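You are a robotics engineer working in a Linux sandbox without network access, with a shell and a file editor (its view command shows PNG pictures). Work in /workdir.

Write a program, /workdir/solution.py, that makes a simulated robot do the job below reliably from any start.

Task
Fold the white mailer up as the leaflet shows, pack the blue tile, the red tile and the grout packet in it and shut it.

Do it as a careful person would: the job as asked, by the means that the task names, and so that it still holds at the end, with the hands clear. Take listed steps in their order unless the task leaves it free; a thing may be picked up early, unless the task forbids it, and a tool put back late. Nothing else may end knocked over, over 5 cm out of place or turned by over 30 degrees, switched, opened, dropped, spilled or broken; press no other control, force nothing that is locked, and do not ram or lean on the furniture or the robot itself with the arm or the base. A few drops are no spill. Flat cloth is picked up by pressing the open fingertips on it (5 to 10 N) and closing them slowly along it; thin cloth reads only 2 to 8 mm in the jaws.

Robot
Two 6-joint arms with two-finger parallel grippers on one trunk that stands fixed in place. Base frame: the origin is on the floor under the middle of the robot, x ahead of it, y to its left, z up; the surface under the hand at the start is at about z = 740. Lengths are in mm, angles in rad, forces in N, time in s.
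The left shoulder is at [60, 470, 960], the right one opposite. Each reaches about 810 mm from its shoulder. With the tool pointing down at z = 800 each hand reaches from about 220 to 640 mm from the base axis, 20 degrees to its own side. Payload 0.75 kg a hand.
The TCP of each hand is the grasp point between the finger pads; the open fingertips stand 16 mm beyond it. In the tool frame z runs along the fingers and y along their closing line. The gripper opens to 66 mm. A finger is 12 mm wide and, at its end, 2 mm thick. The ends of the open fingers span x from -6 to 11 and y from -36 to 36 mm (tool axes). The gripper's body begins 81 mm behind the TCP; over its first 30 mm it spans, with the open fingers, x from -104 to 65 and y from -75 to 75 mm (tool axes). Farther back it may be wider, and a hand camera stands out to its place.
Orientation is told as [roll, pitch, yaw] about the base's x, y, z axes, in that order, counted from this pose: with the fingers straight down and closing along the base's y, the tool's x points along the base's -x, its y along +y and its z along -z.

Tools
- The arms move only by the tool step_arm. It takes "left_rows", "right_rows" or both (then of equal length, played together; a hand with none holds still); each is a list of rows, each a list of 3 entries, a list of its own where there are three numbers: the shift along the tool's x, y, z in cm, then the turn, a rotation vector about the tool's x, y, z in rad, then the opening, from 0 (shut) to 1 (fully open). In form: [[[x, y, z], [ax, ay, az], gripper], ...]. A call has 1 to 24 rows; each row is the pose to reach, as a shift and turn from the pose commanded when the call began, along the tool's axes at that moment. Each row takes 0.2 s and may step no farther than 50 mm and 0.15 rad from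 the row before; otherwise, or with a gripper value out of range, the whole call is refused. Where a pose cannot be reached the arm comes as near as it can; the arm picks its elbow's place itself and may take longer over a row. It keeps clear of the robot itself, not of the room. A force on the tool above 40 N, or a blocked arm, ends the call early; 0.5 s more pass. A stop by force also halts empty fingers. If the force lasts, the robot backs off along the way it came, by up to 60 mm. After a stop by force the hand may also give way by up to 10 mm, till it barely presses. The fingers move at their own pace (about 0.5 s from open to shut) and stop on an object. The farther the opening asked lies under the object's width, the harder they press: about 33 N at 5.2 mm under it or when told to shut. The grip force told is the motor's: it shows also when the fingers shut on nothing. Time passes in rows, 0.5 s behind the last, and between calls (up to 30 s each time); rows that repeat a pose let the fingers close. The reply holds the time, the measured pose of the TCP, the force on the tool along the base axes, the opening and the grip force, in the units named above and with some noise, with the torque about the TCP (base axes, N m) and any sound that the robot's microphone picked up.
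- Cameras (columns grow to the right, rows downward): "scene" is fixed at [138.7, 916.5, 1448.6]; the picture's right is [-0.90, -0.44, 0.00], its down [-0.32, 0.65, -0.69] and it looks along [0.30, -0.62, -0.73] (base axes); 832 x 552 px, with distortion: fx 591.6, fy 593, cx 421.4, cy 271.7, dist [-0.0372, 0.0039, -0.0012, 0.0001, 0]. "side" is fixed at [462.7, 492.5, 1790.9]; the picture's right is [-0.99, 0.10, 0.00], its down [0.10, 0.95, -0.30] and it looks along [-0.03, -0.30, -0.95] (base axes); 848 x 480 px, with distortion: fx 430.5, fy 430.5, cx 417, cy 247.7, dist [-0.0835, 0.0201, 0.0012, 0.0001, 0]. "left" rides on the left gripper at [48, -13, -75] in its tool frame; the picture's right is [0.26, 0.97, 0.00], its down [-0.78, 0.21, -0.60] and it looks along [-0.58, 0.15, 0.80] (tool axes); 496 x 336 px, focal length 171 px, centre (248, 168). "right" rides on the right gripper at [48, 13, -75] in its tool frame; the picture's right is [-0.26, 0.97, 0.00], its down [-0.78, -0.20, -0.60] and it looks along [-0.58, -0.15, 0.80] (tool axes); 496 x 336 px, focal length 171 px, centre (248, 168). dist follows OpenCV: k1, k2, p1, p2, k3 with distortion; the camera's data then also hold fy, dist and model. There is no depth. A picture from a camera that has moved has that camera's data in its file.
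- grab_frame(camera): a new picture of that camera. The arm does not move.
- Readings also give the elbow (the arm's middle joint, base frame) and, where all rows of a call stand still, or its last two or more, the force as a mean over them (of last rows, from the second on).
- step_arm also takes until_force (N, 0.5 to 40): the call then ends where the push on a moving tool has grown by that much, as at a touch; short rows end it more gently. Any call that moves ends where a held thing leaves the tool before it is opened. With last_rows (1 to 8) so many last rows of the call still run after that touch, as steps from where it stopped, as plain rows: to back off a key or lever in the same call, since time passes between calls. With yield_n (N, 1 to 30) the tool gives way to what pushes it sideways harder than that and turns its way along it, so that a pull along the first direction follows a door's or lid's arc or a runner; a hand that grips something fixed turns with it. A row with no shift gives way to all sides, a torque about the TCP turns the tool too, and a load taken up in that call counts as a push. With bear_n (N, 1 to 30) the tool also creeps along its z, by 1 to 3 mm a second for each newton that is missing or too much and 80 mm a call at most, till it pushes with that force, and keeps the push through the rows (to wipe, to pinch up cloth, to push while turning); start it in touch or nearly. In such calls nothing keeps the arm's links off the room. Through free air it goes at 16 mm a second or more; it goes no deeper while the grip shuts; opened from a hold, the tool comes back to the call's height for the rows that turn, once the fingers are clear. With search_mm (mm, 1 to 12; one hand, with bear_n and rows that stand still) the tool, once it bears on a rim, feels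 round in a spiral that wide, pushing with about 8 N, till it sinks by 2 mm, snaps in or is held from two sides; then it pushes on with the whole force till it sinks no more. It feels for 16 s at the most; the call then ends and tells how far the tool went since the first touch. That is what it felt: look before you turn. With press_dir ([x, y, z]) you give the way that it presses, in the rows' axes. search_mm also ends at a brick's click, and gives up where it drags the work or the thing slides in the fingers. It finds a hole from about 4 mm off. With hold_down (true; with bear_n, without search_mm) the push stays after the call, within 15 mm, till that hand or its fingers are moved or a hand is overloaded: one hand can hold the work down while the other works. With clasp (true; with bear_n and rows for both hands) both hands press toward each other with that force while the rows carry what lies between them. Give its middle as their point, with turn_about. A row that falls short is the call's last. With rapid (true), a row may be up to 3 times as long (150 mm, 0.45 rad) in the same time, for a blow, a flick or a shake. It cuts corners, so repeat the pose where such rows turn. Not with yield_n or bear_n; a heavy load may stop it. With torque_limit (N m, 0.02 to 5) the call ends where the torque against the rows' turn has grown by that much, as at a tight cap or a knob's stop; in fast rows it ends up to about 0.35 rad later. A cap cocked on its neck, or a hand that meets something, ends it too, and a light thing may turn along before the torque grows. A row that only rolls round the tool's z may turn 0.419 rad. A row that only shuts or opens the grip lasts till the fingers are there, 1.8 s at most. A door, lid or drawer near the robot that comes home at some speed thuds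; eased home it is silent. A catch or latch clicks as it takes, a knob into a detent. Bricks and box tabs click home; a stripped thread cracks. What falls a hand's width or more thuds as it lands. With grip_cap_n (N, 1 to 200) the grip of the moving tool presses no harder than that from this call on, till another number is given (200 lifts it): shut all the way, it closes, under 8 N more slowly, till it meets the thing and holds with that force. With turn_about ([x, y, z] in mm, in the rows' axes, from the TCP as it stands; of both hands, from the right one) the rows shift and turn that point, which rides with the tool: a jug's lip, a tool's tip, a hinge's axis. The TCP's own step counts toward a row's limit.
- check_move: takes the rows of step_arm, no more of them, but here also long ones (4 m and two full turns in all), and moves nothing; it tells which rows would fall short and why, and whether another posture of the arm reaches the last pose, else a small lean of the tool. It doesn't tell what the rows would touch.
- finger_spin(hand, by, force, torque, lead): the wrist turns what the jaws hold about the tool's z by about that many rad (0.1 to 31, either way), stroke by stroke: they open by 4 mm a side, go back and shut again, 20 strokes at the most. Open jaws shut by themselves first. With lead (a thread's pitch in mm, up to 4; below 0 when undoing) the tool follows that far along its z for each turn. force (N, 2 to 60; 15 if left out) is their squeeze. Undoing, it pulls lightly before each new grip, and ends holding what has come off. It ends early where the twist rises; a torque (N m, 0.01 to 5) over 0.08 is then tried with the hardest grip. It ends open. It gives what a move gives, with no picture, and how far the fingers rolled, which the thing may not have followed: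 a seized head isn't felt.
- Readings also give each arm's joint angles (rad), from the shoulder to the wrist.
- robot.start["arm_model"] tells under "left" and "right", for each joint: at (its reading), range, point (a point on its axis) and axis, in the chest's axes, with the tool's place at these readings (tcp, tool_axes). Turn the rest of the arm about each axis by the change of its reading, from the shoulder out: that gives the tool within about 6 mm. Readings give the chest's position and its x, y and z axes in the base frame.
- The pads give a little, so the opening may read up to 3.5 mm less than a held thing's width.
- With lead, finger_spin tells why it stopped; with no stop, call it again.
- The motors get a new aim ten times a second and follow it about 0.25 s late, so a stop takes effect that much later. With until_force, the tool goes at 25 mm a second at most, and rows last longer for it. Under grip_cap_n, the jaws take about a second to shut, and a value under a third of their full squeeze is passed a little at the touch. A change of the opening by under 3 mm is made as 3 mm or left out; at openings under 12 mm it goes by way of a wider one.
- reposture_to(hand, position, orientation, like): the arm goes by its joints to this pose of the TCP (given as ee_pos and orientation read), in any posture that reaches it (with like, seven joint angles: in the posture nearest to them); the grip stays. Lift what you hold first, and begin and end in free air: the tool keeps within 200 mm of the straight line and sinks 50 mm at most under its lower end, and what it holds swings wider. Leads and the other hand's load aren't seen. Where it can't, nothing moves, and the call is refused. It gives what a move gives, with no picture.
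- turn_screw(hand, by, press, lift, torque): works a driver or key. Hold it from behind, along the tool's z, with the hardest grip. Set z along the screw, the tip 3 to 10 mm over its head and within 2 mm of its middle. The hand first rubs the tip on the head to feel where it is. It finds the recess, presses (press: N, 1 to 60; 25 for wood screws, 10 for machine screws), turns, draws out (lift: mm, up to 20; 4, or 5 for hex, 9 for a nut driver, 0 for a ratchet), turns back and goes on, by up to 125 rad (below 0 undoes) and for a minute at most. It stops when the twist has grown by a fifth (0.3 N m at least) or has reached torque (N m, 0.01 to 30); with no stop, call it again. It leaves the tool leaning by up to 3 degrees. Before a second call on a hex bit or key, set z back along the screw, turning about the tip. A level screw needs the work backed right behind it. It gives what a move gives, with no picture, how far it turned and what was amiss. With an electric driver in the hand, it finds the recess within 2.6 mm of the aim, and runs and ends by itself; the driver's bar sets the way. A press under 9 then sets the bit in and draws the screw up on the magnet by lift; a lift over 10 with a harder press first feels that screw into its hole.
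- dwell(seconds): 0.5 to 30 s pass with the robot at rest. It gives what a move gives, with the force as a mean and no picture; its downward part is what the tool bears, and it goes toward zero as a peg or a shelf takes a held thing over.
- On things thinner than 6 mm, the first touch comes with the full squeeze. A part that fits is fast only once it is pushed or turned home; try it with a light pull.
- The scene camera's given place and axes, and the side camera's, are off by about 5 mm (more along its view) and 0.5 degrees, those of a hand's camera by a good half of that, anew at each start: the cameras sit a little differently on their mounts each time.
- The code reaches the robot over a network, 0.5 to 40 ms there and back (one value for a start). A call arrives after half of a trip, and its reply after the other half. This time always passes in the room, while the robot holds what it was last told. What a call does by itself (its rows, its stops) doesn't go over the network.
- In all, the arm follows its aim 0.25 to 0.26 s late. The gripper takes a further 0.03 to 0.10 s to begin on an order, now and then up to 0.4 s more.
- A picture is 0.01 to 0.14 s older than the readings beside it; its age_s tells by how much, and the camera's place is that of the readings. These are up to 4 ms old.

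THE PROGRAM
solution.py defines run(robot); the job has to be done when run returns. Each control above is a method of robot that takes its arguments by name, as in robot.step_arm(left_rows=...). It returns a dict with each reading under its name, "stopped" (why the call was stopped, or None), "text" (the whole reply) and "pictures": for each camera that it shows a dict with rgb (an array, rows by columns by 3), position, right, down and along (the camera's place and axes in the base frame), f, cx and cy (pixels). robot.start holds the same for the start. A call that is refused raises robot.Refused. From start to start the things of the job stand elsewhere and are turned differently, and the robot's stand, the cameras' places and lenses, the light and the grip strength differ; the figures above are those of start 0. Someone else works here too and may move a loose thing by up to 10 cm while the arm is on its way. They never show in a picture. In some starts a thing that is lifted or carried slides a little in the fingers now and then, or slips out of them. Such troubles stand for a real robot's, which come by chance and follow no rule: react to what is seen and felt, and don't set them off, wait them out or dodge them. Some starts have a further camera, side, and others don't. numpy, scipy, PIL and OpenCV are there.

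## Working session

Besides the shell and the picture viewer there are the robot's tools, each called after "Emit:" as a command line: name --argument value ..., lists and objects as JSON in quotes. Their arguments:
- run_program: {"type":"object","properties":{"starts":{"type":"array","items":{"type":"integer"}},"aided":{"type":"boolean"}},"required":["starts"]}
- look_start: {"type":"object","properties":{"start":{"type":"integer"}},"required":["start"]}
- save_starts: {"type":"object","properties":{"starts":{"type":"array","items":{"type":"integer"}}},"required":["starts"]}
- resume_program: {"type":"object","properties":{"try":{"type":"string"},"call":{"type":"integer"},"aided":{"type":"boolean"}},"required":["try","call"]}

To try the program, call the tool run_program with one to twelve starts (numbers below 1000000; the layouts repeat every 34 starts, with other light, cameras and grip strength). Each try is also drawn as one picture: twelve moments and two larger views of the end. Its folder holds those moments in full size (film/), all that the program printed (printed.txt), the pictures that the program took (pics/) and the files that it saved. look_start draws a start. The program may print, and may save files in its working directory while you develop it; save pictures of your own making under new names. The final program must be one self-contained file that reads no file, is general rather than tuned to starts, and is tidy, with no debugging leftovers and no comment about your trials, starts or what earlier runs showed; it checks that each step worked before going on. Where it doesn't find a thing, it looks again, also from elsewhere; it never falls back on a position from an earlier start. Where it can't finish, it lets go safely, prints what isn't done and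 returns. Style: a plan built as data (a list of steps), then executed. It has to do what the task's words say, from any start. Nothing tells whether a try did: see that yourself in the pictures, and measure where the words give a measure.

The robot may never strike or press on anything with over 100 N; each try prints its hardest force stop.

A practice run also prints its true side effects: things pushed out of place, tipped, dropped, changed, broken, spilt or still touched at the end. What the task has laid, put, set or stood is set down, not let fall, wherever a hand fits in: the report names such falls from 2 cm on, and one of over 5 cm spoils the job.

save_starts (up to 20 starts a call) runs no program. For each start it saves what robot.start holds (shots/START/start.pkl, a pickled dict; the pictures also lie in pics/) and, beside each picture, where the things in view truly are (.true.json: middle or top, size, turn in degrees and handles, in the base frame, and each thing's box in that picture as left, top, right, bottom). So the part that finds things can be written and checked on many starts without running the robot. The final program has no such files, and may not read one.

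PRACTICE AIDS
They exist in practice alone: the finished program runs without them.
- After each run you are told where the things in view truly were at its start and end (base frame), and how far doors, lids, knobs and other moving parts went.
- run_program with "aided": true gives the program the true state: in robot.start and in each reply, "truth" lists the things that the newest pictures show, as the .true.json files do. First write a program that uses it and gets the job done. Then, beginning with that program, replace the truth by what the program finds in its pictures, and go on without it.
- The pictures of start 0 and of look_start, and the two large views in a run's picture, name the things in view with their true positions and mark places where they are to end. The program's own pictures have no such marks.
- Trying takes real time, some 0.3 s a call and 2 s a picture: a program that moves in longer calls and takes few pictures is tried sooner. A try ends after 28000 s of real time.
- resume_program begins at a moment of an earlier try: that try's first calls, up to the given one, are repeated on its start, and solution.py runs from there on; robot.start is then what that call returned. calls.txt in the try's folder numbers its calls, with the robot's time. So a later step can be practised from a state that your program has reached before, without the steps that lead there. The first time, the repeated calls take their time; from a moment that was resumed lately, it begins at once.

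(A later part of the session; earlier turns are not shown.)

```bash
cd /workdir/dev; sed -n 480,1005p parts/a_core.py
```

```text
def visible_marks(view, camera, panels):
    """The marks that a view shows: index, place, pixel, normal in the picture, kind of edge and weight."""
    picture, eye = view.picture, camera[:3, 3]
    frames = np.array([panels[name] for name in NAMES])
    axes = frames[MARK_PANEL, :3, :3]
    points, tangents, outward = (np.einsum("nij,nj->ni", axes, v) for v in (MARK_POINT, MARK_TANGENT, MARK_OUTWARD))
    points = points + frames[MARK_PANEL, :3, 3]
    distance = np.linalg.norm(points - eye, axis=1)
    rays = (points - eye) / distance[:, None]
    points -= CARD / 2 * axes[:, :, 2] * np.sign(dot(axes[:, :, 2], rays))[:, None]
    aside = np.cross(tangents, rays)
    pixels = project(picture, camera, points)
    index = np.nonzero((rays @ camera[:3, 2] > 0.35) & in_frame(picture, pixels) & (dot(aside, aside) > 0.06))[0]
    index = index[~view.hidden[pixels[index, 1].round().astype(int), pixels[index, 0].round().astype(int)]]
    points, pixels, distance, sort = points[index], pixels[index], distance[index], MARK_SORT[index]
    aside = unit(aside[index]) * np.where(dot(aside, outward)[index] < 0, -1, 1)[:, None]
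    keep = np.ones(len(index), bool)
    for k in (-1, 0, 1):
        shares = cast(frames, eye, points + k * aside * np.maximum(2.5 * distance / picture["f"], 2.5)[:, None])
        shares[MARK_PANEL[index], np.arange(len(index))] = np.inf
        behind = (shares.min(0) - 1) * distance
        keep &= behind > (-9 if k else -2.5)
    backdrop = np.abs(dot(frames[shares.argmin(0), :3, 2], axes[index, :, 2]))
    flatness = np.array([0] + [panels[name][:3, 2] @ panels[PANELS[name][0]][:3, 2] for name in CREASES])
    on_card = (sort == CUT) & np.isfinite(behind)
    keep &= ~(on_card & (behind < 12) & (backdrop > 0.9)) & ~((sort == FOLD) & (flatness[MARK_PANEL[index]] > 0.85))
    kinds = np.where(sort == SLOT, GROOVE, np.where(on_card | (sort == FOLD), STEP, FALLING))
    along = project(picture, camera, points + tangents[index]) - pixels
    normals = unit(along)[:, ::-1] * [1, -1]
    normals *= np.sign(dot(project(picture, camera, points + aside) - pixels, normals))[:, None]
    weights = np.minimum(1.25 * np.linalg.norm(along, axis=1), 1)
    return tuple(a[keep] for a in (index, points, pixels, normals, kinds, weights))


class View:
    """A picture, with the joint angles of the arm that took it and what the robot hides in it."""

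    def __init__(self, name, picture, q):
        self.name, self.picture, self.q = name, picture, q
        self.camera = self.hidden = None
        self.grey = cv2.GaussianBlur(picture["rgb"][:, :, 1:].mean(2).astype(np.float32), (0, 0), 0.6)


class Belief:
    """A Gaussian estimate of the mailer's place and creases, and of the arms' and cameras' errors."""

    PARTS = {"left": slice(22, 46), "right": slice(46, 70), "scene": slice(70, 76), "side": slice(76, 82)}

    def __init__(self, arms):
        self.arms = arms
        self.mean = np.zeros(82)
        self.mean[2] = TABLE
        fixed_camera = np.r_[[6] * 3, [0.6 * DEG] * 3]
        self.cov = np.diag(np.r_[[0.02] * 3, [1e-4] * 19, ARM_SPREAD, ARM_SPREAD, fixed_camera, fixed_camera] ** 2)
        self.seen = self.matched = np.zeros(len(NAMES))

    def base(self, mean=None):
        x = self.mean if mean is None else mean
        return pose(turn([x[3], x[4], 0]) @ about_z(x[5]), x[:3])

    def angles(self, mean=None):
        return dict(zip(CREASES, (self.mean if mean is None else mean)[6:22] / DEG))

    def panels(self, mean=None):
        return unfold(self.base(mean), self.angles(mean))

    def errors(self, hand):
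        return self.mean[self.PARTS[hand]]

    def reset(self, index, value, spread):
        if value is not None:
            self.mean[index] = value
        self.cov[index, :] = self.cov[:, index] = 0
        self.cov[index, index] = spread ** 2

    def expect(self, crease, angle=None, spread=5.0):
        self.reset(6 + CREASES.index(crease), None if angle is None else angle * DEG, spread * DEG)

    def expect_at(self, x, y, yaw, spread):
        for k, value, scale in ((0, x, 1), (1, y, 1), (5, yaw, DEG / 3)):
            self.reset(k, value, scale * spread)

    def camera(self, view, mean=None, wobble=np.zeros(6)):
        """A view's true camera pose, and the point that its errors turn about."""
        errors = (self.mean if mean is None else mean)[self.PARTS[view.name]]
        if view.q is None:
            centre = view.picture["position"]
            return nudge(errors + wobble, centre) @ camera_pose(view.picture), centre
        arm = self.arms[view.name]
        tool = arm.true_pose(view.q, errors)
        return nudge(wobble, place(tool, TIP)) @ tool @ arm.mount, place(tool, TIP)

    def fit(self, views, reaches=(10, 7, 5, 3.5, 2.5, 2.5), learn=False, guess=None):
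        """Updates the estimate from the mailer's edges in some views; with learn, the errors too."""
        free = np.r_[np.arange(82 if learn else 22), 82 + np.arange(6 * len(views))]
        prior = np.r_[self.mean, np.zeros(6 * len(views))]
        cov = np.diag(np.r_[np.zeros(82), np.tile([0.4] * 3 + [0.15 * DEG] * 3, len(views))] ** 2)
        cov[:82, :82] = self.cov
        information = np.linalg.inv(cov[np.ix_(free, free)])
        x = prior.copy()
        if guess is not None:
            x[:len(guess)] = guess
        for reach in reaches:
            panels = self.panels(x)
            pivots = np.array([place(panels[name], [*PANELS[name][1], 0]) for name in CREASES])
            axes = np.array([panels[name][:3, :2] @ PANELS[name][2] for name in CREASES])
            found = []
            for k, view in enumerate(views):
                own = slice(82 + 6 * k, 88 + 6 * k)
                camera, centre = self.camera(view, x, x[own])
                index, points, pixels, normals, kinds, density = visible_marks(view, camera, panels)
                if not len(index):
                    continue
                offsets, weights = edge_candidates(view.grey, pixels, normals, kinds, reach)
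                slope = np.stack([dot(project(view.picture, camera, points + 0.1 * e) - pixels, normals) * 10
                                  for e in np.eye(3)], 1)
                jacobian = np.zeros((len(index), len(x)))
                jacobian[:, :6] = np.c_[slope, np.cross(points - x[:3], slope)]
                jacobian[:, 6:22] = (np.cross(points, slope) @ axes.T - slope @ np.cross(axes, pivots).T) \
                    * CARRIED_BY[MARK_PANEL[index]]
                jacobian[:, own] = -np.c_[slope, np.cross(points - centre, slope)]
                jacobian[:, self.PARTS[view.name]] = jacobian[:, own] @ (
                    np.eye(6) if view.q is None else self.arms[view.name].error_jacobian(view.q))
                found.append((jacobian[:, free], offsets, weights * density[:, None], MARK_PANEL[index]))
            if not found:
                self.seen = self.matched = np.zeros(len(NAMES))
                return 0.0
            jacobian, offsets, weights, owners = map(np.concatenate, zip(*found))
            step, normal, good = robust_step(jacobian, offsets, weights, information,
                                             information @ (prior - x)[free], reach)
            x[free] += step
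        count = 82 if learn else 22
        self.mean = x[:82]
        self.cov[:count, :] = self.cov[:, :count] = 0
        self.cov[:count, :count] = np.linalg.inv(normal)[:count, :count]
        self.seen = np.bincount(owners, minlength=len(NAMES))
        self.matched = np.bincount(owners[good], minlength=len(NAMES))
        return good.mean()

    def support(self, views, mean, reach):
        """How well the views' edges bear out an estimate."""
        panels, total = self.panels(mean), 0.0
        for view in views:
            index, _, pixels, normals, kinds, density = visible_marks(view, self.camera(view, mean)[0], panels)
            if len(index):
                offsets, weights = edge_candidates(view.grey, pixels, normals, kinds, 1.5 * reach)
                hits = (weights * np.exp(-0.5 * (offsets / reach) ** 2)).max(1)
                total += (hits - np.where(kinds == FALLING, 0.4, 0.15)) @ density
        return total

    def search(self, views, indices, shifts, reach, reluctance=0.0):
        """The estimate with some entries shifted in that one of many ways that the views bear out best."""
        trials = np.tile(self.mean, (len(shifts), 1))
        trials[:, indices] += shifts
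        return max(trials, key=lambda mean: self.support(views, mean, reach)
                   - reluctance * min(np.abs(mean - self.mean).max() / 0.3, 1))

    def observe(self, views, creases):
        """Brings the estimate up to date, trying some creases at all angles; tells whether it fits the views."""
        self.cov[np.diag_indices(6)] += np.array([2, 2, 0.4, 0.2 * DEG, 0.2 * DEG, 0.8 * DEG]) ** 2
        self.fit(views)
        for crease in creases:
            k = [6 + CREASES.index(name) for name in sorted({crease, crease.replace("inner", "rim")})]
            angles = np.arange(-60 if crease == "lid" else 0, 150 if "ear" in crease else 112, 3 / len(k)) * DEG
            found = self.search(views, k, np.r_[np.zeros((1, len(k))), angles[:, None] - self.mean[k]], 2, 4)
            for index in k:
                self.reset(index, found[index], 3 * DEG / len(k))
        if creases:
            self.fit(views, (5, 3.5, 2.5))
        return self.matched.sum() > 0.55 * max(self.seen.sum(), 20)

    def relocate(self, views, radius):
        """Looks for the mailer all round the place where it was."""
        for size, count, reach in ((20, radius // 20, 6), (7, 2, 3)):
            cells = np.mgrid[(slice(-count, count + 1),) * 3].reshape(3, -1).T
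            shifts = cells[np.linalg.norm(cells, axis=1) < count + 0.5] * size * [1, 1, DEG / 3.5]
            self.expect_at(*self.search(views, [0, 1, 5], shifts, reach)[[0, 1, 5]], 40)


# ------------------------------------------------------ things on the table

SIZES = {"blue tile": (100, 50, 16), "red tile": (100, 50, 16), "grout packet": (70, 45, 18), "board": (140, 260, 9)}
BERTHS = {"blue tile": (-31, 3, CARD), "red tile": (31, 3, CARD), "grout packet": (0, 3, CARD + 16)}
GOODS = list(BERTHS)
CELL = 4.0
GRID = np.mgrid[100:960:CELL, -440:760:CELL].transpose(1, 2, 0)


def block(name, count=2):
    """A lattice of points through a thing, in its own frame, whose origin is the middle of its underside."""
    return (np.mgrid[:count, :count, :2].reshape(3, -1).T / [count - 1, count - 1, 1] - [0.5, 0.5, 0]) * SIZES[name]


def overhead(view, height):
    """A view's picture laid out on the grid at a height over the table, and which cells it shows."""
    points = np.dstack([GRID, np.full(GRID.shape[:2], TABLE + height)])
    pixels = project(view.picture, view.camera, points)
    shown = (in_frame(view.picture, pixels) & (lookup(view.hidden.astype(np.uint8), pixels) == 0)
             & (unit(points - view.camera[:3, 3]) @ view.camera[:3, 2] > 0.5) & (GRID[..., 0] > STAND_FRONT + 25))
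    return lookup(view.picture["rgb"], pixels).astype(np.float32), shown


def paleness(view):
    """For each cell of the grid, 1 where a view shows white, -1 where it shows the table, 0 where it shows nothing."""
    rgb, shown = overhead(view, CARD)
    level = np.log(rgb[..., 2] + 10)
    return shown * np.clip(4 * (level - np.percentile(level[shown] if shown.any() else 0, 35)) - 1.6, -1, 1)


def match_blank(pale):
    """The x, y and yaw at which the flat blank best fits a map of paleness."""
    cells, best = np.mgrid[-85:86, -85:86].transpose(1, 2, 0) * CELL, (-np.inf,)
    for yaw in np.arange(-180, 180, 3) * DEG:
        shape = (panel_at(cells @ about_z(yaw)[:2, :2]) >= 0).astype(np.float32)
        ring = cv2.dilate(shape, np.ones((9, 9))) - shape
        match = cv2.filter2D(pale.astype(np.float32), -1, shape / shape.sum() - ring / ring.sum(),
                             borderType=cv2.BORDER_CONSTANT) * (GRID[..., 0] < 600)
        best = max(best, (match.max(), *GRID.reshape(-1, 2)[match.argmax()], yaw))
    return best[1:]


def tint(rgb, name):
    """Above zero where a picture has the colour of a thing, or white."""
    level = np.log(cv2.GaussianBlur(rgb.astype(np.float32), (0, 0), 0.8) + 10)
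    red, blue = level[..., 0] - level[..., 1], level[..., 2] - level[..., 1]
    return np.minimum(*{"blue tile": (blue - red - 0.22, -red), "red tile": (red + blue / 2 - 0.33, 0.05 - blue),
                        "grout packet": (blue - 0.1, red - 0.02),
                        "white": (0.22 - abs(red) - abs(blue), level[..., 1] - 4.6)}[name])


def spot_thing(name, views):
    """The x and y at which some views show most of a thing's colour, if they show it."""
    votes = sum(shown * (tint(rgb, name) > 0) for rgb, shown in (overhead(view, 20) for view in views))
    votes = cv2.GaussianBlur(votes.astype(np.float32), (0, 0), 4) * (GRID[..., 0] < 760)
    return GRID.reshape(-1, 2)[votes.argmax()] if votes.max() > (0.35 if "tile" in name else 0.12) else None


def fit_thing(name, views, frame):
    """The frame near a given one in which a thing's outline best covers its colours, and what share of it shows."""
    scores = []
    for view in views:
        own, white = (np.clip(tint(view.picture["rgb"], colour) / 0.08 + 0.5, 0, 1) for colour in (name, "white"))
        scores.append(~view.hidden * (np.maximum(2 * own, 1.3 * white) - 1))

    def patches(frame):
        for view, score in zip(views, scores):
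            pixels = project(view.picture, view.camera, place(frame, block(name)))
            x, y, width, height = cv2.boundingRect(np.clip(pixels, 0, np.subtract(score.shape[::-1], 2)).astype(int))
            outline = cv2.convexHull(((pixels - [x, y]) * 16).round().astype(np.int32))
            mask = cv2.fillConvexPoly(np.zeros((height + 1, width + 1), np.uint8), outline, 255, cv2.LINE_AA, 4)
            yield mask * score[y:y + height + 1, x:x + width + 1], cv2.contourArea(outline) / 256

    def cover(frame):
        return sum(patch.sum() for patch, _ in patches(frame))

    def climb(frame):
        for size in np.repeat([8, 4, 2, 1, 0.5], 4):
            frame = max((frame @ pose(about_z(spin / 40), [x, y, 0])
                         for x, y, spin in size * np.r_[np.zeros((1, 3)), np.eye(3), -np.eye(3)]), key=cover)
        return frame

    frame = max((climb(frame @ pose(about_z(yaw * DEG))) for yaw in (0, -60, 60)), key=cover)
    return frame, max((patch > 0).sum() / max(area, 1) for patch, area in patches(frame))


# ------------------------------------------------------------------- robot


class Failure(Exception):
    """A step could not be done."""


class Slip(Failure):
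    """What a hand held has left its fingers."""


class Rig:
    """The robot, moved by where its fingertips truly are."""

    def __init__(self, robot):
        self.robot = robot
        self.arms = {name: Arm(name, robot.start) for name in ("left", "right")}
        self.fixed = [name for name in ("scene", "side") if name in robot.start["pictures"]]
        self.belief = Belief(self.arms)
        self.heard = ""
        for hand in self.arms:
            self.anchor(hand)

    def order(self, control, **arguments):
        try:
            reply = control(**arguments)
        except self.robot.Refused as refusal:
            raise Failure(str(refusal)) from refusal
        for arm in self.arms.values():
            arm.read(reply)
        return reply

    def tool(self, hand):
        return self.arms[hand].true_pose(self.arms[hand].q, self.belief.errors(hand))

    def aimed(self, hand):
        return self.arms[hand].true_pose(self.arms[hand].aim, self.belief.errors(hand))

    def anchor(self, hand, command=None):
        """Commands an absolute pose (else one just above the present), so that the command is known exactly."""
        arm = self.arms[hand]
        if command is None:
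            command = pose(None, [0, 0, 6]) @ arm.forward(arm.q)
            arm.aim = arm.solve(command, arm.q)
        arm.command = command
        self.order(self.robot.reposture_to, hand=hand, position=command[:3, 3].tolist(), like=arm.reading,
                   orientation=Rotation.from_matrix(command[:3, :3] @ DOWN).as_euler("xyz").tolist())

    def solids(self, hand):
        """Convex solids that hold the hand and its arm."""
        arm, tool = self.arms[hand], self.tool(hand)
        parts = []
        for side in (1, -1):
            cuts = finger_cuts(arm.width, side)
            parts += [place(tool, np.r_[a, b]) for a, b in zip(cuts, cuts[1:])]
        body = [place(tool, CUBE * half + centre) for centre, half in BODY]
        joints = arm.links(arm.q)[1]
        joints[0, 2] = STAND_TOP
        return parts, body + [np.r_[CUBE * 38 + a, CUBE * 38 + b] for a, b in zip(joints[:3], joints[1:4])]

    def cloud(self, hand):
        """Points spread over a hand and its arm."""
        fingers, body = self.solids(hand)
        shares = np.linspace(0, 1, 5)[:, None, None, None]
        return np.unique(np.concatenate(fingers + [(shares * c + (1 - shares) * c[:, None]).reshape(-1, 3)
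                                                   for c in body]).round(), axis=0)

    def gap(self, hand, q, opening, points):
        """The least distance of an arm from some points, from the table and from the robot's stand."""
        if (q < LOWER).any() or (q > UPPER).any():
            return -np.inf
        arm = self.arms[hand]
        tool = arm.true_pose(q, self.belief.errors(hand))
        centres, halves = hand_boxes(opening)
        corners = centres[:, None] + CUBE * halves[:, None]
        corners = place(tool, np.concatenate([corners, corners * [1, -1, 1]], 1))
        elbow, wrist = arm.links(q)[1][2:4]
        hull = np.r_[corners.reshape(-1, 3), np.linspace(elbow, wrist, 9) - [30, 0, 30]]
        gaps = [corners[-len(BODY):, :, 2].min() + 8 - TABLE, corners[..., 2].min() + 20 - TABLE,
                np.maximum(hull[:, 0] - STAND_FRONT, hull[:, 2] - STAND_TOP).min()]
        share = np.clip((points - elbow) @ (wrist - elbow) / FOREARM ** 2, 0, 1)[:, None]
        gaps.append(np.linalg.norm(points - elbow - share * (wrist - elbow), axis=1).min(initial=np.inf) - 40)
        if arm.load is not None:
            frame, size = arm.load
            gaps.append(box_distance(place(inverse(tool @ frame), points), [0, 0, size[2] / 2], np.divide(size, 2)))
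        local = place(inverse(tool), points)
        local[:, 1] = np.abs(local[:, 1])
        local = local[(np.abs(local - [-25, 0, -100]) < [150, 140, 175]).all(1)]
        return min(*gaps, box_distance(local, centres, halves))

    def view(self, name, load=True):
        """A new picture, in which the robot and (unless told otherwise) what it carries are marked as hiding."""
        picture = self.robot.grab_frame(camera=name)["pictures"][name]
        view = View(name, picture, self.arms[name].q.copy() if name in self.arms else None)
        view.camera = self.belief.camera(view)[0]
        solids = [CUBE * [25, 100, 30] + [STAND_FRONT - 35, y, STAND_TOP - 40] for y in range(-300, 701, 200)]
        for hand, arm in self.arms.items():
            fingers, body = self.solids(hand)
            solids += fingers if hand == name else fingers + body
            if load and arm.load is not None:
                solids.append(place(self.tool(hand) @ arm.load[0], (CUBE + [0, 0, 1]) / 2 * arm.load[1]))
        view.hidden = hull_mask(picture, view.camera, solids, 5)
        return view

    def line(self, hand, targets, speed=30.0, point=TIP):
        """Rows of joint angles and opening that lead straight through (pose, opening) targets."""
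        arm, errors = self.arms[hand], self.belief.errors(hand)
        rows, start, q, opening = [], self.aimed(hand), arm.aim, arm.opening
        for target, wanted in targets:
            opening = opening if wanted is None else wanted
            count = max(np.linalg.norm(place(target, point) - place(start, point)) / speed,
                        angle_between(start, target) / min(0.13, speed / 60), 0.5)
            for share in np.linspace(0, 1, int(np.ceil(count)) + 1)[1:]:
                for q in arm.follow(blend(start, target, share, point), errors, q):
                    rows.append((q, opening))
            start = target
        return rows

    def play(self, plans, push=None, carrying=False, **options):
        """Runs rows of joint angles, commanding past them by what the joints will fall short."""
        length = max(map(len, plans.values()))
        self.heard = ""
        commands = {hand: [] for hand in plans}
        last = {hand: self.arms[hand].solve(self.arms[hand].command, self.arms[hand].aim) for hand in plans}
        for k in range(length):
            goals, pieces = {}, 1
            for hand, rows in plans.items():
                arm = self.arms[hand]
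                q, arm.opening = rows[min(k, len(rows) - 1)]
                if (q < LOWER).any() or (q > UPPER).any():
                    raise Failure(f"the {hand} arm cannot reach that far")
                arm.heading = np.clip(arm.heading + (q - arm.aim) / 0.001, -1, 1)
                arm.trim *= np.exp(-np.abs(q - arm.aim) / 0.1)
                arm.aim = q
                goals[hand] = q + arm.shortfall(q, arm.heading) + arm.trim
                if push and hand in push:
                    goals[hand] = goals[hand] + 1e-3 * np.asarray(push[hand]) @ arm.jacobian(q)[:3] / STIFFNESS
                step = inverse(arm.forward(last[hand])) @ arm.forward(goals[hand])
                pieces = max(pieces, np.linalg.norm(step[:3, 3]) / 45, np.linalg.norm(turn_of(step[:3, :3])) / 0.14,
                             np.abs(goals[hand] - last[hand]).max() / 0.2)
            for hand, goal in goals.items():
                arm = self.arms[hand]
                commands[hand] += [(arm.forward(q), arm.opening)
                                   for q in np.linspace(last[hand], goal, int(np.ceil(pieces)) + 1)[1:]]
            last = goals
        while any(commands.values()):
            self.send(commands, carrying, options)
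        for arm in map(self.arms.get, plans):
            arm.aim = arm.solve(arm.forward(arm.aim), arm.q)

    def send(self, commands, carrying, options):
        """Makes one call of the commands that are left, and strikes off those that were done."""
        rows, done = {}, 24
        for hand, queue in commands.items():
            arm = self.arms[hand]
            steps = [(inverse(arm.command) @ command, opening) for command, opening in queue[:done]]
            rows[hand + "_rows"] = [[(step[:3, 3] / 10).tolist(), turn_of(step[:3, :3]).tolist(),
                                     float(np.clip(opening / OPEN, 0, 1))] for step, opening in steps]
        reply = self.order(self.robot.step_arm, **rows, **options)
        self.heard += reply["text"]
        reason = reply["stopped"] or ("out of reach" if "out of reach" in reply["text"] else "")
        slipped = re.search(r"row (\d+).*left the tool", reason)
        done = int(slipped[1]) if slipped else done
        for hand, queue in commands.items():
            self.arms[hand].command = queue[:done][-1][0]
            del queue[:done - bool(slipped)]
        if reason:
            harmless = slipped and not carrying and all(self.arms[hand].load is None for hand in commands)
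            for hand in sorted(self.arms, key=commands.__contains__):
                self.anchor(hand, self.arms[hand].command if harmless or hand not in commands else None)
            if not harmless:
                raise (Slip if slipped else Failure)(reason)

    def move(self, hand, targets, opening=None, speed=30.0, point=TIP, rest=0, push=None, **options):
        if isinstance(targets, np.ndarray):
            targets = [targets]
        rows = self.line(hand, [t if isinstance(t, tuple) else (t, opening) for t in targets], speed, point)
        self.play({hand: rows + rows[-1:] * rest}, None if push is None else {hand: push}, **options)

    def posture(self, hand, path):
        """Joint angles at some poses and how easily the arm gets through them, with the wrist turned the better way."""
        arm, errors = self.arms[hand], self.belief.errors(hand)
        spare = min(UPPER_ARM + FOREARM - np.linalg.norm(place(tool, [0, 0, -HAND]) - arm.shoulder - errors[:3])
                    for tool in path)
        first = arm.solve(path[0], arm.aim)
        ways = wrapped(np.array([first, first * [1, 1, 1, 1, -1, 1] + [0, 0, 0, np.pi, 0, np.pi]]))
        for q in sorted(ways, key=lambda q: abs(q[3]) > 2.1) if spare > 2 else ():
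            rows, stops, off = [wrapped(arm.joints_for(path[0], errors, q))], [0], 0.0
            for a, b in zip(path, path[1:]):
                count = int(max(angle_between(a, b) / 0.1, np.linalg.norm(a[:3, 3] - b[:3, 3]) / 15)) + 1
                for share in np.linspace(0, 1, count + 1)[1:]:
                    tool = blend(a, b, share, TIP)
                    rows += arm.follow(tool, errors, rows[-1])
                    if abs(rows[-1][4]) < 2 * STRAIGHT:
                        off = max(off, angle_between(tool, arm.true_pose(rows[-1], errors)))
                stops.append(len(rows) - 1)
            rows = np.array(rows)
            if ((rows > LOWER + 0.06) & (rows < UPPER - 0.06)).all() and abs(rows[0, 4]) > STRAIGHT:
                return rows[stops], min(spare, max(24 - 3 * off / DEG - 4 * np.ptp(rows[:, 3]), 0.5 - off))
        return None, -np.inf

    def routes(self, hand, target, goal):
        """Ways to a pose as rows of joint angles, from the most direct to the highest."""
        arm, errors = self.arms[hand], self.belief.errors(hand)

        def rise(frame, q, height, back, aside):
            rows, drift = [q], -back * frame[:2, 2] + [0, -aside * SIDES[hand]]
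            for lift in np.arange(20, height - place(frame, TIP)[2] + 20, 20):
                higher = pose(None, [*(min(lift, 100) * drift), lift]) @ frame
                wrist = place(higher, [0, 0, -HAND]) - arm.shoulder
                spare = np.sqrt(max((UPPER_ARM + FOREARM - 15) ** 2 - wrist[2] ** 2, 0)) - np.hypot(*wrist[:2])
                higher[:2, 3] += unit(wrist[:2]) * min(spare, 0)
                rows += arm.follow(higher, errors, rows[-1])
            return rows

        for height, drift in product(TABLE + np.array([0, 80, 130, 180, 230, 290, 350]), ((0, 0), (1.5, 0), (0, 1))):
            up, down = rise(self.aimed(hand), arm.aim, height, *drift), rise(target, goal, height, *drift)[::-1]
            count = int(np.abs((down[0] - up[-1]) * [1.6, 1.6, 1.3, 1, 1, 1]).max() / 0.1) + 1
            yield up[1:] + list(np.linspace(up[-1], down[0], count + 1)[1:]) + down[1:]

    def travel(self, hand, target, opening=None, points=np.zeros((0, 3)), rest=0, then=()):
        """Takes a hand to a pose, clear of some points and of the other arm, and ready for further poses."""
        arm = self.arms[hand]
        opening = arm.opening if opening is None else opening
        points = np.r_[points, self.cloud(OTHER[hand])]
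        posture = self.posture(hand, [target, *then])[0]
        if posture is None:
            raise Failure(f"the {hand} arm cannot reach that far")
        ends = [(q, self.gap(hand, q, opening, points)) for q in (arm.aim, posture[0])]
        if ends[1][1] < 0:
            raise Failure(f"the {hand} hand has no room there")
        for rows in self.routes(hand, target, posture[0]):
            if all(self.gap(hand, q, opening, points) >= min([18] + [gap - 2 + 20 * np.abs(q - end).max()
                                                                     for end, gap in ends]) for q in rows):
                return self.play({hand: [(q, opening) for q in rows + rows[-1:] * rest]})
        raise Failure(f"the {hand} hand finds no clear way")

    def grip(self, hand, opening, **options):
        self.play({hand: [(self.arms[hand].aim, opening)]}, **options)

    def miss(self, hand, point=TIP):
        return place(self.aimed(hand), point) - place(self.tool(hand), point)

    def settle(self, hand, tolerance=0.8, tries=3):
        """Trims the command, in free air, until the fingertips are where they were aimed."""
        arm = self.arms[hand]
        for _ in range(tries):
            if np.linalg.norm(self.miss(hand)) < tolerance:
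                return
            error = arm.aim - arm.q
            arm.heading = np.where(np.abs(error) > 0.0015, np.sign(error), arm.heading)
            arm.trim += 0.8 * error
            self.grip(hand, arm.opening)


def hand_pose(base, position, pointing, closing, point=TIP):
    """The tool's pose from where a point of it lies, where it points and its y axis, all in a frame."""
    z = unit(pointing)
    y = unit(closing - z * np.dot(closing, z))
    rotation = np.c_[np.cross(y, z), y, z]
    return base @ pose(rotation, position - rotation @ point)
```

```bash
cd /workdir/dev; cat parts/b_job.py parts/c_start.py
```

```text
# --------------------------------------------------------------------- job

U, V, W = np.eye(3)


def compass(bearing):
    return np.array([np.cos(bearing * DEG), np.sin(bearing * DEG), 0])


def slant(angle, towards):
    """The direction that leans from straight down towards another by so many degrees."""
    return np.sin(angle * DEG) * np.asarray(towards) - np.cos(angle * DEG) * W


def steps(first, last, size):
    return np.linspace(first, last, int(np.ceil(abs(last - first) / size)) + 1)


def between(keys, size):
    """Key rows of numbers with further rows between them, no number changing by more than size."""
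    keys = np.array(keys, float)
    return np.concatenate([keys[:1]] + [np.linspace(a, b, int(np.abs((b - a) / size).max()) + 2)[1:]
                                        for a, b in zip(keys, keys[1:])])


def both_ways(*angles):
    return [s * angle for angle in angles for s in (1, -1) if angle or s > 0]


def raised(frame, height):
    return pose(None, height * W) @ frame


def lying_at(x, y, yaw, height=0.0):
    return pose(about_z(yaw), [x, y, TABLE + height])


def pad(opening, side=1):
    """The inner edge of one fingertip."""
    return TIP + [0, side * opening / 2, 0]


def hovering(position, tilt=0, bearing=0, spin=0):
    """The pose of a hand that is spun about the vertical and then leans towards a bearing."""
    rotation = turn(tilt * DEG * compass(bearing - 90)) @ about_z(spin * DEG) @ DOWN
    return pose(rotation, np.add(position, TABLE * W) - rotation @ TIP)


PARKED = {"left": hovering([330, 520, 170]), "right": hovering([310, -290, 190])}


class Job:
    """What is known of the work, and the means of looking at it and getting at it."""

    def __init__(self, robot):
        self.rig = Rig(robot)
        self.belief = self.rig.belief
        self.cameras = (*self.rig.arms, *self.rig.fixed)
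        self.things, self.ways, self.tries = {}, {}, Counter()
        self.leaflet = np.zeros((0, 3))
        self.calibrated, self.locked = set(), set()
        self.work_place = None

    def angle(self, crease):
        return self.belief.angles()[crease]

    def expect(self, angles, spread=5.0):
        for crease, angle in angles.items():
            self.belief.expect(crease, angle, spread)

    def look(self, *cameras, measure=()):
        """Looks at the mailer (with all cameras if none is named), and tells how far it is from where it was."""
        belief, cameras = self.belief, cameras or self.cameras
        views, mean, cov = [self.rig.view(name) for name in cameras], belief.mean.copy(), belief.cov.copy()
        for radius in (0, 40, 120):
            if radius:
                views += [self.rig.view(name) for name in self.cameras if all(view.name != name for view in views)]
                belief.relocate([view for view in views if view.camera[2, 3] > TABLE + 220], radius)
            if belief.observe(views, measure):
                return np.abs(place(belief.base(mean), 100 * CUBE) - place(belief.base(), 100 * CUBE)).max()
            belief.mean, belief.cov = mean.copy(), cov.copy()
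        raise Failure("the mailer does not look as it should")

    def at(self, position, pointing, closing, point=TIP):
        return hand_pose(self.belief.base(), position, pointing, np.asarray(closing, float), point)

    def local(self, name, angles=()):
        """A panel's frame in the mailer's, with some creases at other angles."""
        return unfold(np.eye(4), self.belief.angles() | dict(angles))[name]

    def lying(self, *more):
        return [name for name, frame in self.belief.panels().items() if frame[2, 2] > 0.9] + list(more)

    def obstacles(self, angles=(), without=()):
        card = card_cloud(unfold(self.belief.base(), self.belief.angles() | dict(angles)), without)
        return np.concatenate([card] + [place(frame, block(name, max(SIZES[name]) // 25 + 2))
                                        for name, frame in self.things.items() if name not in without])

    def in_turn(self, task, options):
        """Some options, starting one further on each time that a task is tried."""
        options = list(options)
        first = self.tries[task] % len(options)
        self.tries[task] += 1
        return options[first:] + options[:first]

    def roomiest(self, hand, options, path, opening, without=(), shared=None, enough=20.0):
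        """The option whose path (poses, each with the creases' angles then) keeps farthest from all else.

        The other arm counts only for the first few poses, if their number is given as shared."""
        other, clouds, best = self.rig.cloud(OTHER[hand]), None, (0.0, None)
        for option in options:
            poses, angles = zip(*path(option))
            clouds = clouds or [np.r_[self.obstacles(a, without), other[:0 if shared and k >= shared else None]]
                                for k, a in enumerate(angles)]
            rows, room = self.rig.posture(hand, poses)
            weighed(self, hand, option, room, rows, opening, poses, clouds)
            if room > best[0]:
                room = min(room, *(self.rig.gap(hand, q, opening, cloud) for q, cloud in zip(rows, clouds)))
                best = max(best, (room, option), key=lambda pair: pair[0])
            if best[0] >= enough:
                break
        chosen(best)
        if best[1] is None:
            raise Failure(f"the {hand} hand has no room to work")
        return best[1]

    def approach(self, hand, options, path, opening, without=(), shared=None, enough=20.0):
        """Picks the roomiest option and takes the hand to the start of its path, again if the mailer has moved."""
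        options = list(options)
        for _ in range(3):
            option = self.roomiest(hand, options, path, opening, without, shared, enough)
            poses = [tool for tool, _ in path(option)]
            self.go(hand, poses[0], opening, 2, poses[1:])
            if self.look(hand) < 15:
                return option
        raise Failure("the mailer does not stay in its place")

    def go(self, hand, target, opening=None, rest=0, then=()):
        self.rig.travel(hand, target, opening, self.obstacles(), rest, then)

    def back_off(self, hand, distance, lift=0, opening=None):
        self.rig.move(hand, raised(self.rig.aimed(hand), lift) @ pose(None, -distance * W), opening, 15)

    def park(self, hand):
        if np.abs(self.rig.aimed(hand) - PARKED[hand]).max() > 20:
            self.go(hand, PARKED[hand], OPEN)
# -------------------------------------------------------------- setting out

# Poses to look from: position over the table, lean, its bearing and spin.
OVERVIEWS = [((320, 300, 260), 15, 180, 0), ((330, 200, 240), 20, 180, -20), ((380, 420, 240), 10, 90, -80),
             ((280, 380, 220), 10, 180, 0)]
LOOKOUTS = [("left", hovering([390, 70, 220], spin=-70)), ("left", hovering([330, 300, 270])),
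            ("left", hovering([320, 40, 170], spin=-40)), ("right", hovering([330, -220, 200], spin=40)),
            ("right", hovering([380, -130, 200], spin=-40)), ("left", hovering([420, 330, 250], spin=-100))]
# Views that bring out an arm's errors, with their positions taken from the blank's middle.
SURVEY = {"left": [((0, 0, 150), 0, 0, 0), ((120, 0, 90), 20, 180, 80), ((0, -80, 70), 35, -90, -60),
                   ((30, 120, 60), 35, 90, 60), ((-20, 0, 60), 35, 180, -130), ((0, 150, 50), 45, -90, -90),
                   ((60, 0, 60), 10, 0, 20)],
          "right": [((0, -200, 150), 30, 60, 60), ((0, -170, 80), 45, 70, 120), ((0, -170, 80), 45, 40, 0),
                    ((0, -200, 55), 40, 90, 70), ((100, -130, 90), 50, 75, -60)]}
# Places of the mailer at which both arms reach all that they have to, the best first.
WORK_PLACES = sorted(((x, y, yaw * DEG) for x in range(335, 381, 5) for y in range(245, 301, 5)
                      for yaw in (-94, -96, -92) if y + 0.6 * x <= 504),
                     key=lambda where: np.hypot(2 * (where[0] - 368), where[1] - 268))
WIDE_REACHES = (24, 16, 12, 8, 6, 4, 3, 2.5)
TOLERANCE = np.array([5, 5, 1.5 * DEG])
PIVOT = np.array([-90, 95, 0])


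def find_blank(job):
    """Finds the flat blank in the left hand's view, by a hint from any camera."""
    rig, belief = job.rig, job.belief
    mean, cov = belief.mean.copy(), belief.cov.copy()
    for position, *attitude in OVERVIEWS:
        rig.travel("left", hovering(position, *attitude), rest=2)
        views = [rig.view(name) for name in ("left", *rig.fixed)]
        maps = [paleness(view) for view in views]
        for pale in (np.clip(sum(maps), -1, 1), *maps):
            belief.expect_at(*match_blank(pale), 40)
            belief.relocate(views[:1], 60)
            share = belief.fit(views[:1], WIDE_REACHES, True)
            note(job, f"blank {belief.matched.sum()}/{belief.seen.sum()} {where_mailer(job) * [1, 1, 1 / DEG]}")
            if share > 0.8 and belief.matched.sum() > 80:
                return
            belief.mean, belief.cov = mean.copy(), cov.copy()
    raise Failure("the mailer is not to be seen")


def calibrate(job, hand):
    """Learns where a hand and the fixed cameras truly are, from views of the flat blank."""
    rig, belief, arm, views = job.rig, job.belief, job.rig.arms[hand], []
    job.park(OTHER[hand])
    for shift, *attitude in SURVEY[hand]:
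        with suppress(Failure):
            job.go(hand, hovering(np.r_[belief.mean[:2], 0] + shift, *attitude), OPEN, 2)
            views.append(rig.view(hand))
    if len(views) < 3:
        raise Failure(f"the {hand} hand does not get over the mailer")
    before, first = (belief.mean.copy(), belief.cov.copy(), arm.mount), belief.PARTS[hand].start
    arm.mount = seat_camera(arm.mount, [view.picture for view in views], arm.width)
    guess = belief.search(views[:3], first + np.arange(9, 12), np.mgrid[-2:3, -2:3, -2:3].reshape(3, -1).T * 3 * DEG, 8)
    for index, spread in enumerate(ARM_SPREAD, first):
        belief.reset(index, 0, spread)
    if not job.calibrated:
        belief.expect_at(*where_mailer(job), 60)
    shares = [belief.fit([view], WIDE_REACHES, True, None if k else guess) for k, view in enumerate(views)]
    note(job, f"calibrated {[int(100 * s) for s in shares]} {arm.mount[:3, 3] - before[2][:3, 3]} {belief.errors(hand)[:3]} {belief.errors(hand)[6:12] / DEG}")
    if np.percentile(shares, 25) < 0.8:
        belief.mean, belief.cov, arm.mount = before
        raise Failure(f"the {hand} hand's views of the mailer do not agree")
    job.calibrated.add(hand)
    job.park(hand)
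    for view in map(rig.view, rig.fixed):
        mean, cov = belief.mean.copy(), belief.cov.copy()
        turns = np.mgrid[-3:4, -3:4].reshape(2, -1).T * 0.6 * DEG @ view.camera[:3, :2].T
        guess = belief.search([view], belief.PARTS[view.name].start + np.arange(3, 6), turns, 4)
        if belief.fit([view], learn=True, guess=guess) < 0.7:
            belief.mean, belief.cov = mean, cov
        note(job, f"calibrated {view.name} {belief.matched.sum()}/{belief.seen.sum()}")


def covers(frame, size, spot):
    return (np.abs(place(inverse(frame), [*spot[:2], TABLE]))[:2] < np.divide(size[:2], 2)).all()


def in_mailer(job, spot):
    return covers(job.belief.base(), (2 * HALF_LENGTH, 2 * HALF_WIDTH), spot)


def sight(job, name, views):
    """Notes where some views show a thing, and tells whether they do."""
    spot = spot_thing(name, views)
    if spot is None:
        return False
    height = SIZES["board"][2] * ("board" not in job.things or covers(job.things["board"], SIZES["board"], spot))
    frame, shown = fit_thing(name, views, lying_at(*spot, 0, BERTHS[name][2] if in_mailer(job, spot) else height))
    note(job, f"sight {shown:.2f}", thing=(name, frame))
    if shown > 0.6:
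        job.things[name] = min((frame, frame @ pose(about_z(np.pi))),
                               key=lambda turned: angle_between(turned, job.things.get(name, frame)))
    return shown > 0.6


def find_things(job, *names):
    """Looks from one place after another until some things have all been seen."""
    for hand, lookout in LOOKOUTS:
        if hand in job.calibrated:
            job.park(OTHER[hand])
            job.go(hand, lookout, OPEN, 2)
            views = [job.rig.view(name) for name in (hand, *job.rig.fixed)]
            names = [name for name in names if not sight(job, name, views)]
            if not names:
                return
    raise Failure(f"the {names[0]} is not to be seen")


def survey(job):
    """Finds the blank, the goods, the board that they lie on and the leaflet's foot."""
    job.park("right")
    if "left" not in job.calibrated:
        find_blank(job)
        calibrate(job, "left")
    white = 0
    for position, *attitude in ((380, 430, 230), 0, 0, 10), ((400, 220, 230), 0, 0, -15):
        job.go("left", hovering(position, *attitude), rest=2)
        white = white + paleness(job.rig.view("left"))
    cells = GRID[(cv2.morphologyEx(white, cv2.MORPH_OPEN, np.ones((4, 4))) > 0.3) & (GRID[..., 0] > 560)]
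    find_things(job, *GOODS)
    goods = np.array([job.things[name] for name in GOODS])
    middle = goods[np.linalg.norm((goods - goods.mean(0))[:, :2, 3], axis=1).argmin()]
    job.things["board"] = raised(middle, -SIZES["board"][2])
    job.leaflet = cells[cKDTree(job.obstacles()[:, :2]).query(cells)[0] > 25]


def clearance(job, places):
    """How near the mailer comes to the board and to the leaflet in some places."""
    card = card_cloud(unfold(np.eye(4), job.belief.angles())) * [1, 1, 0]
    card = np.concatenate([place(lying_at(*where), card) for where in places])
    return (box_distance(place(inverse(job.things["board"]), card), np.zeros((1, 3)), np.array([[70, 130, 500]])),
            cKDTree(job.leaflet).query(card[card[:, 0] > 500, :2], distance_upper_bound=60)[0].min(initial=60))


def where_mailer(job):
    return job.belief.mean[[0, 1, 5]]


def in_place(job, slack=1.0):
    return job.work_place is not None and \
        (np.abs(where_mailer(job) - job.work_place) < slack * np.array([5, 5, 1.5 * DEG])).all()


def turned_to(where, yaw):
    """Places of the mailer as it turns about the middle of its left back ear's crease."""
    pivot = place(lying_at(*where), PIVOT)
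    return np.array([(*(pivot - about_z(angle) @ PIVOT)[:2], angle) for angle in steps(where[2], yaw, 3 * DEG)])


def drag_mailer(job, spot, bearing, push, places):
    """Presses both fingertips on a spot of the mailer, and takes it through the places that a function gives."""
    rig, height = job.rig, 45 if job.angle("front") < 45 else 90

    def tool(closing, where, lift=0.0):
        return hand_pose(lying_at(*where), spot + (CARD + lift) * W, -W, compass(closing))

    way = job.approach("left", (bearing, bearing + 180), lambda way: [(tool(way, where_mailer(job), height), {})] + [
        (tool(way, where), {}) for where in places(where_mailer(job))[[0, -1]]], OPEN, NAMES, enough=10)
    path = [tool(way, where) for where in places(where_mailer(job))]
    rig.move("left", path[0], speed=12)
    rig.move("left", path[:1] + path, speed=10, push=-push * W, rest=1)
    note(job, "slid")
    rig.move("left", [raised(rig.tool("left"), lift) for lift in (4, height + 30)], rest=2)
    job.belief.expect_at(*places(where_mailer(job))[-1], 10)
    job.look("left", *rig.fixed)


def slide_mailer(job):
    """Turns the mailer where there is room for that, and slides it to where both hands can work on it."""
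    if job.work_place is None:
        job.work_place = max(WORK_PLACES, key=lambda where: min(*clearance(job, [where]), 16))
    goal = job.work_place

    def room_via(spot):
        turning = turned_to((*spot, here[2]), goal[2])
        return min(*clearance(job, np.r_[between([here, turning[0]], 20), turning, between([turning[-1], goal], 20)]),
                   min(*clearance(job, [here, goal]), 10) - 3)

    job.park("right")
    for _ in range(9):
        here, spot = where_mailer(job), goal[:2]
        if in_place(job):
            return
        if abs(here[2] - goal[2]) >= TOLERANCE[2]:
            spots = sorted(product(range(320, 441, 30), range(240, 451, 35)), key=lambda xy: np.hypot(*(xy - here[:2])))
            spot = max([here[:2]] + spots, key=room_via)
        note(job, f"route {here * [1, 1, 1 / DEG]} via {np.array(spot)} to {goal * np.array([1, 1, 1 / DEG])}")
        if abs(here[2] - goal[2]) >= TOLERANCE[2] and np.hypot(*(spot - here[:2])) < 12:
            drag_mailer(job, PIVOT, 90, 12, lambda where: turned_to(where, goal[2]))
        else:
            beyond = spot + 4 * unit(spot - here[:2])
            drag_mailer(job, 15 * V, 180, 6, lambda where: between([where, (*beyond, where[2])], 20))
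```

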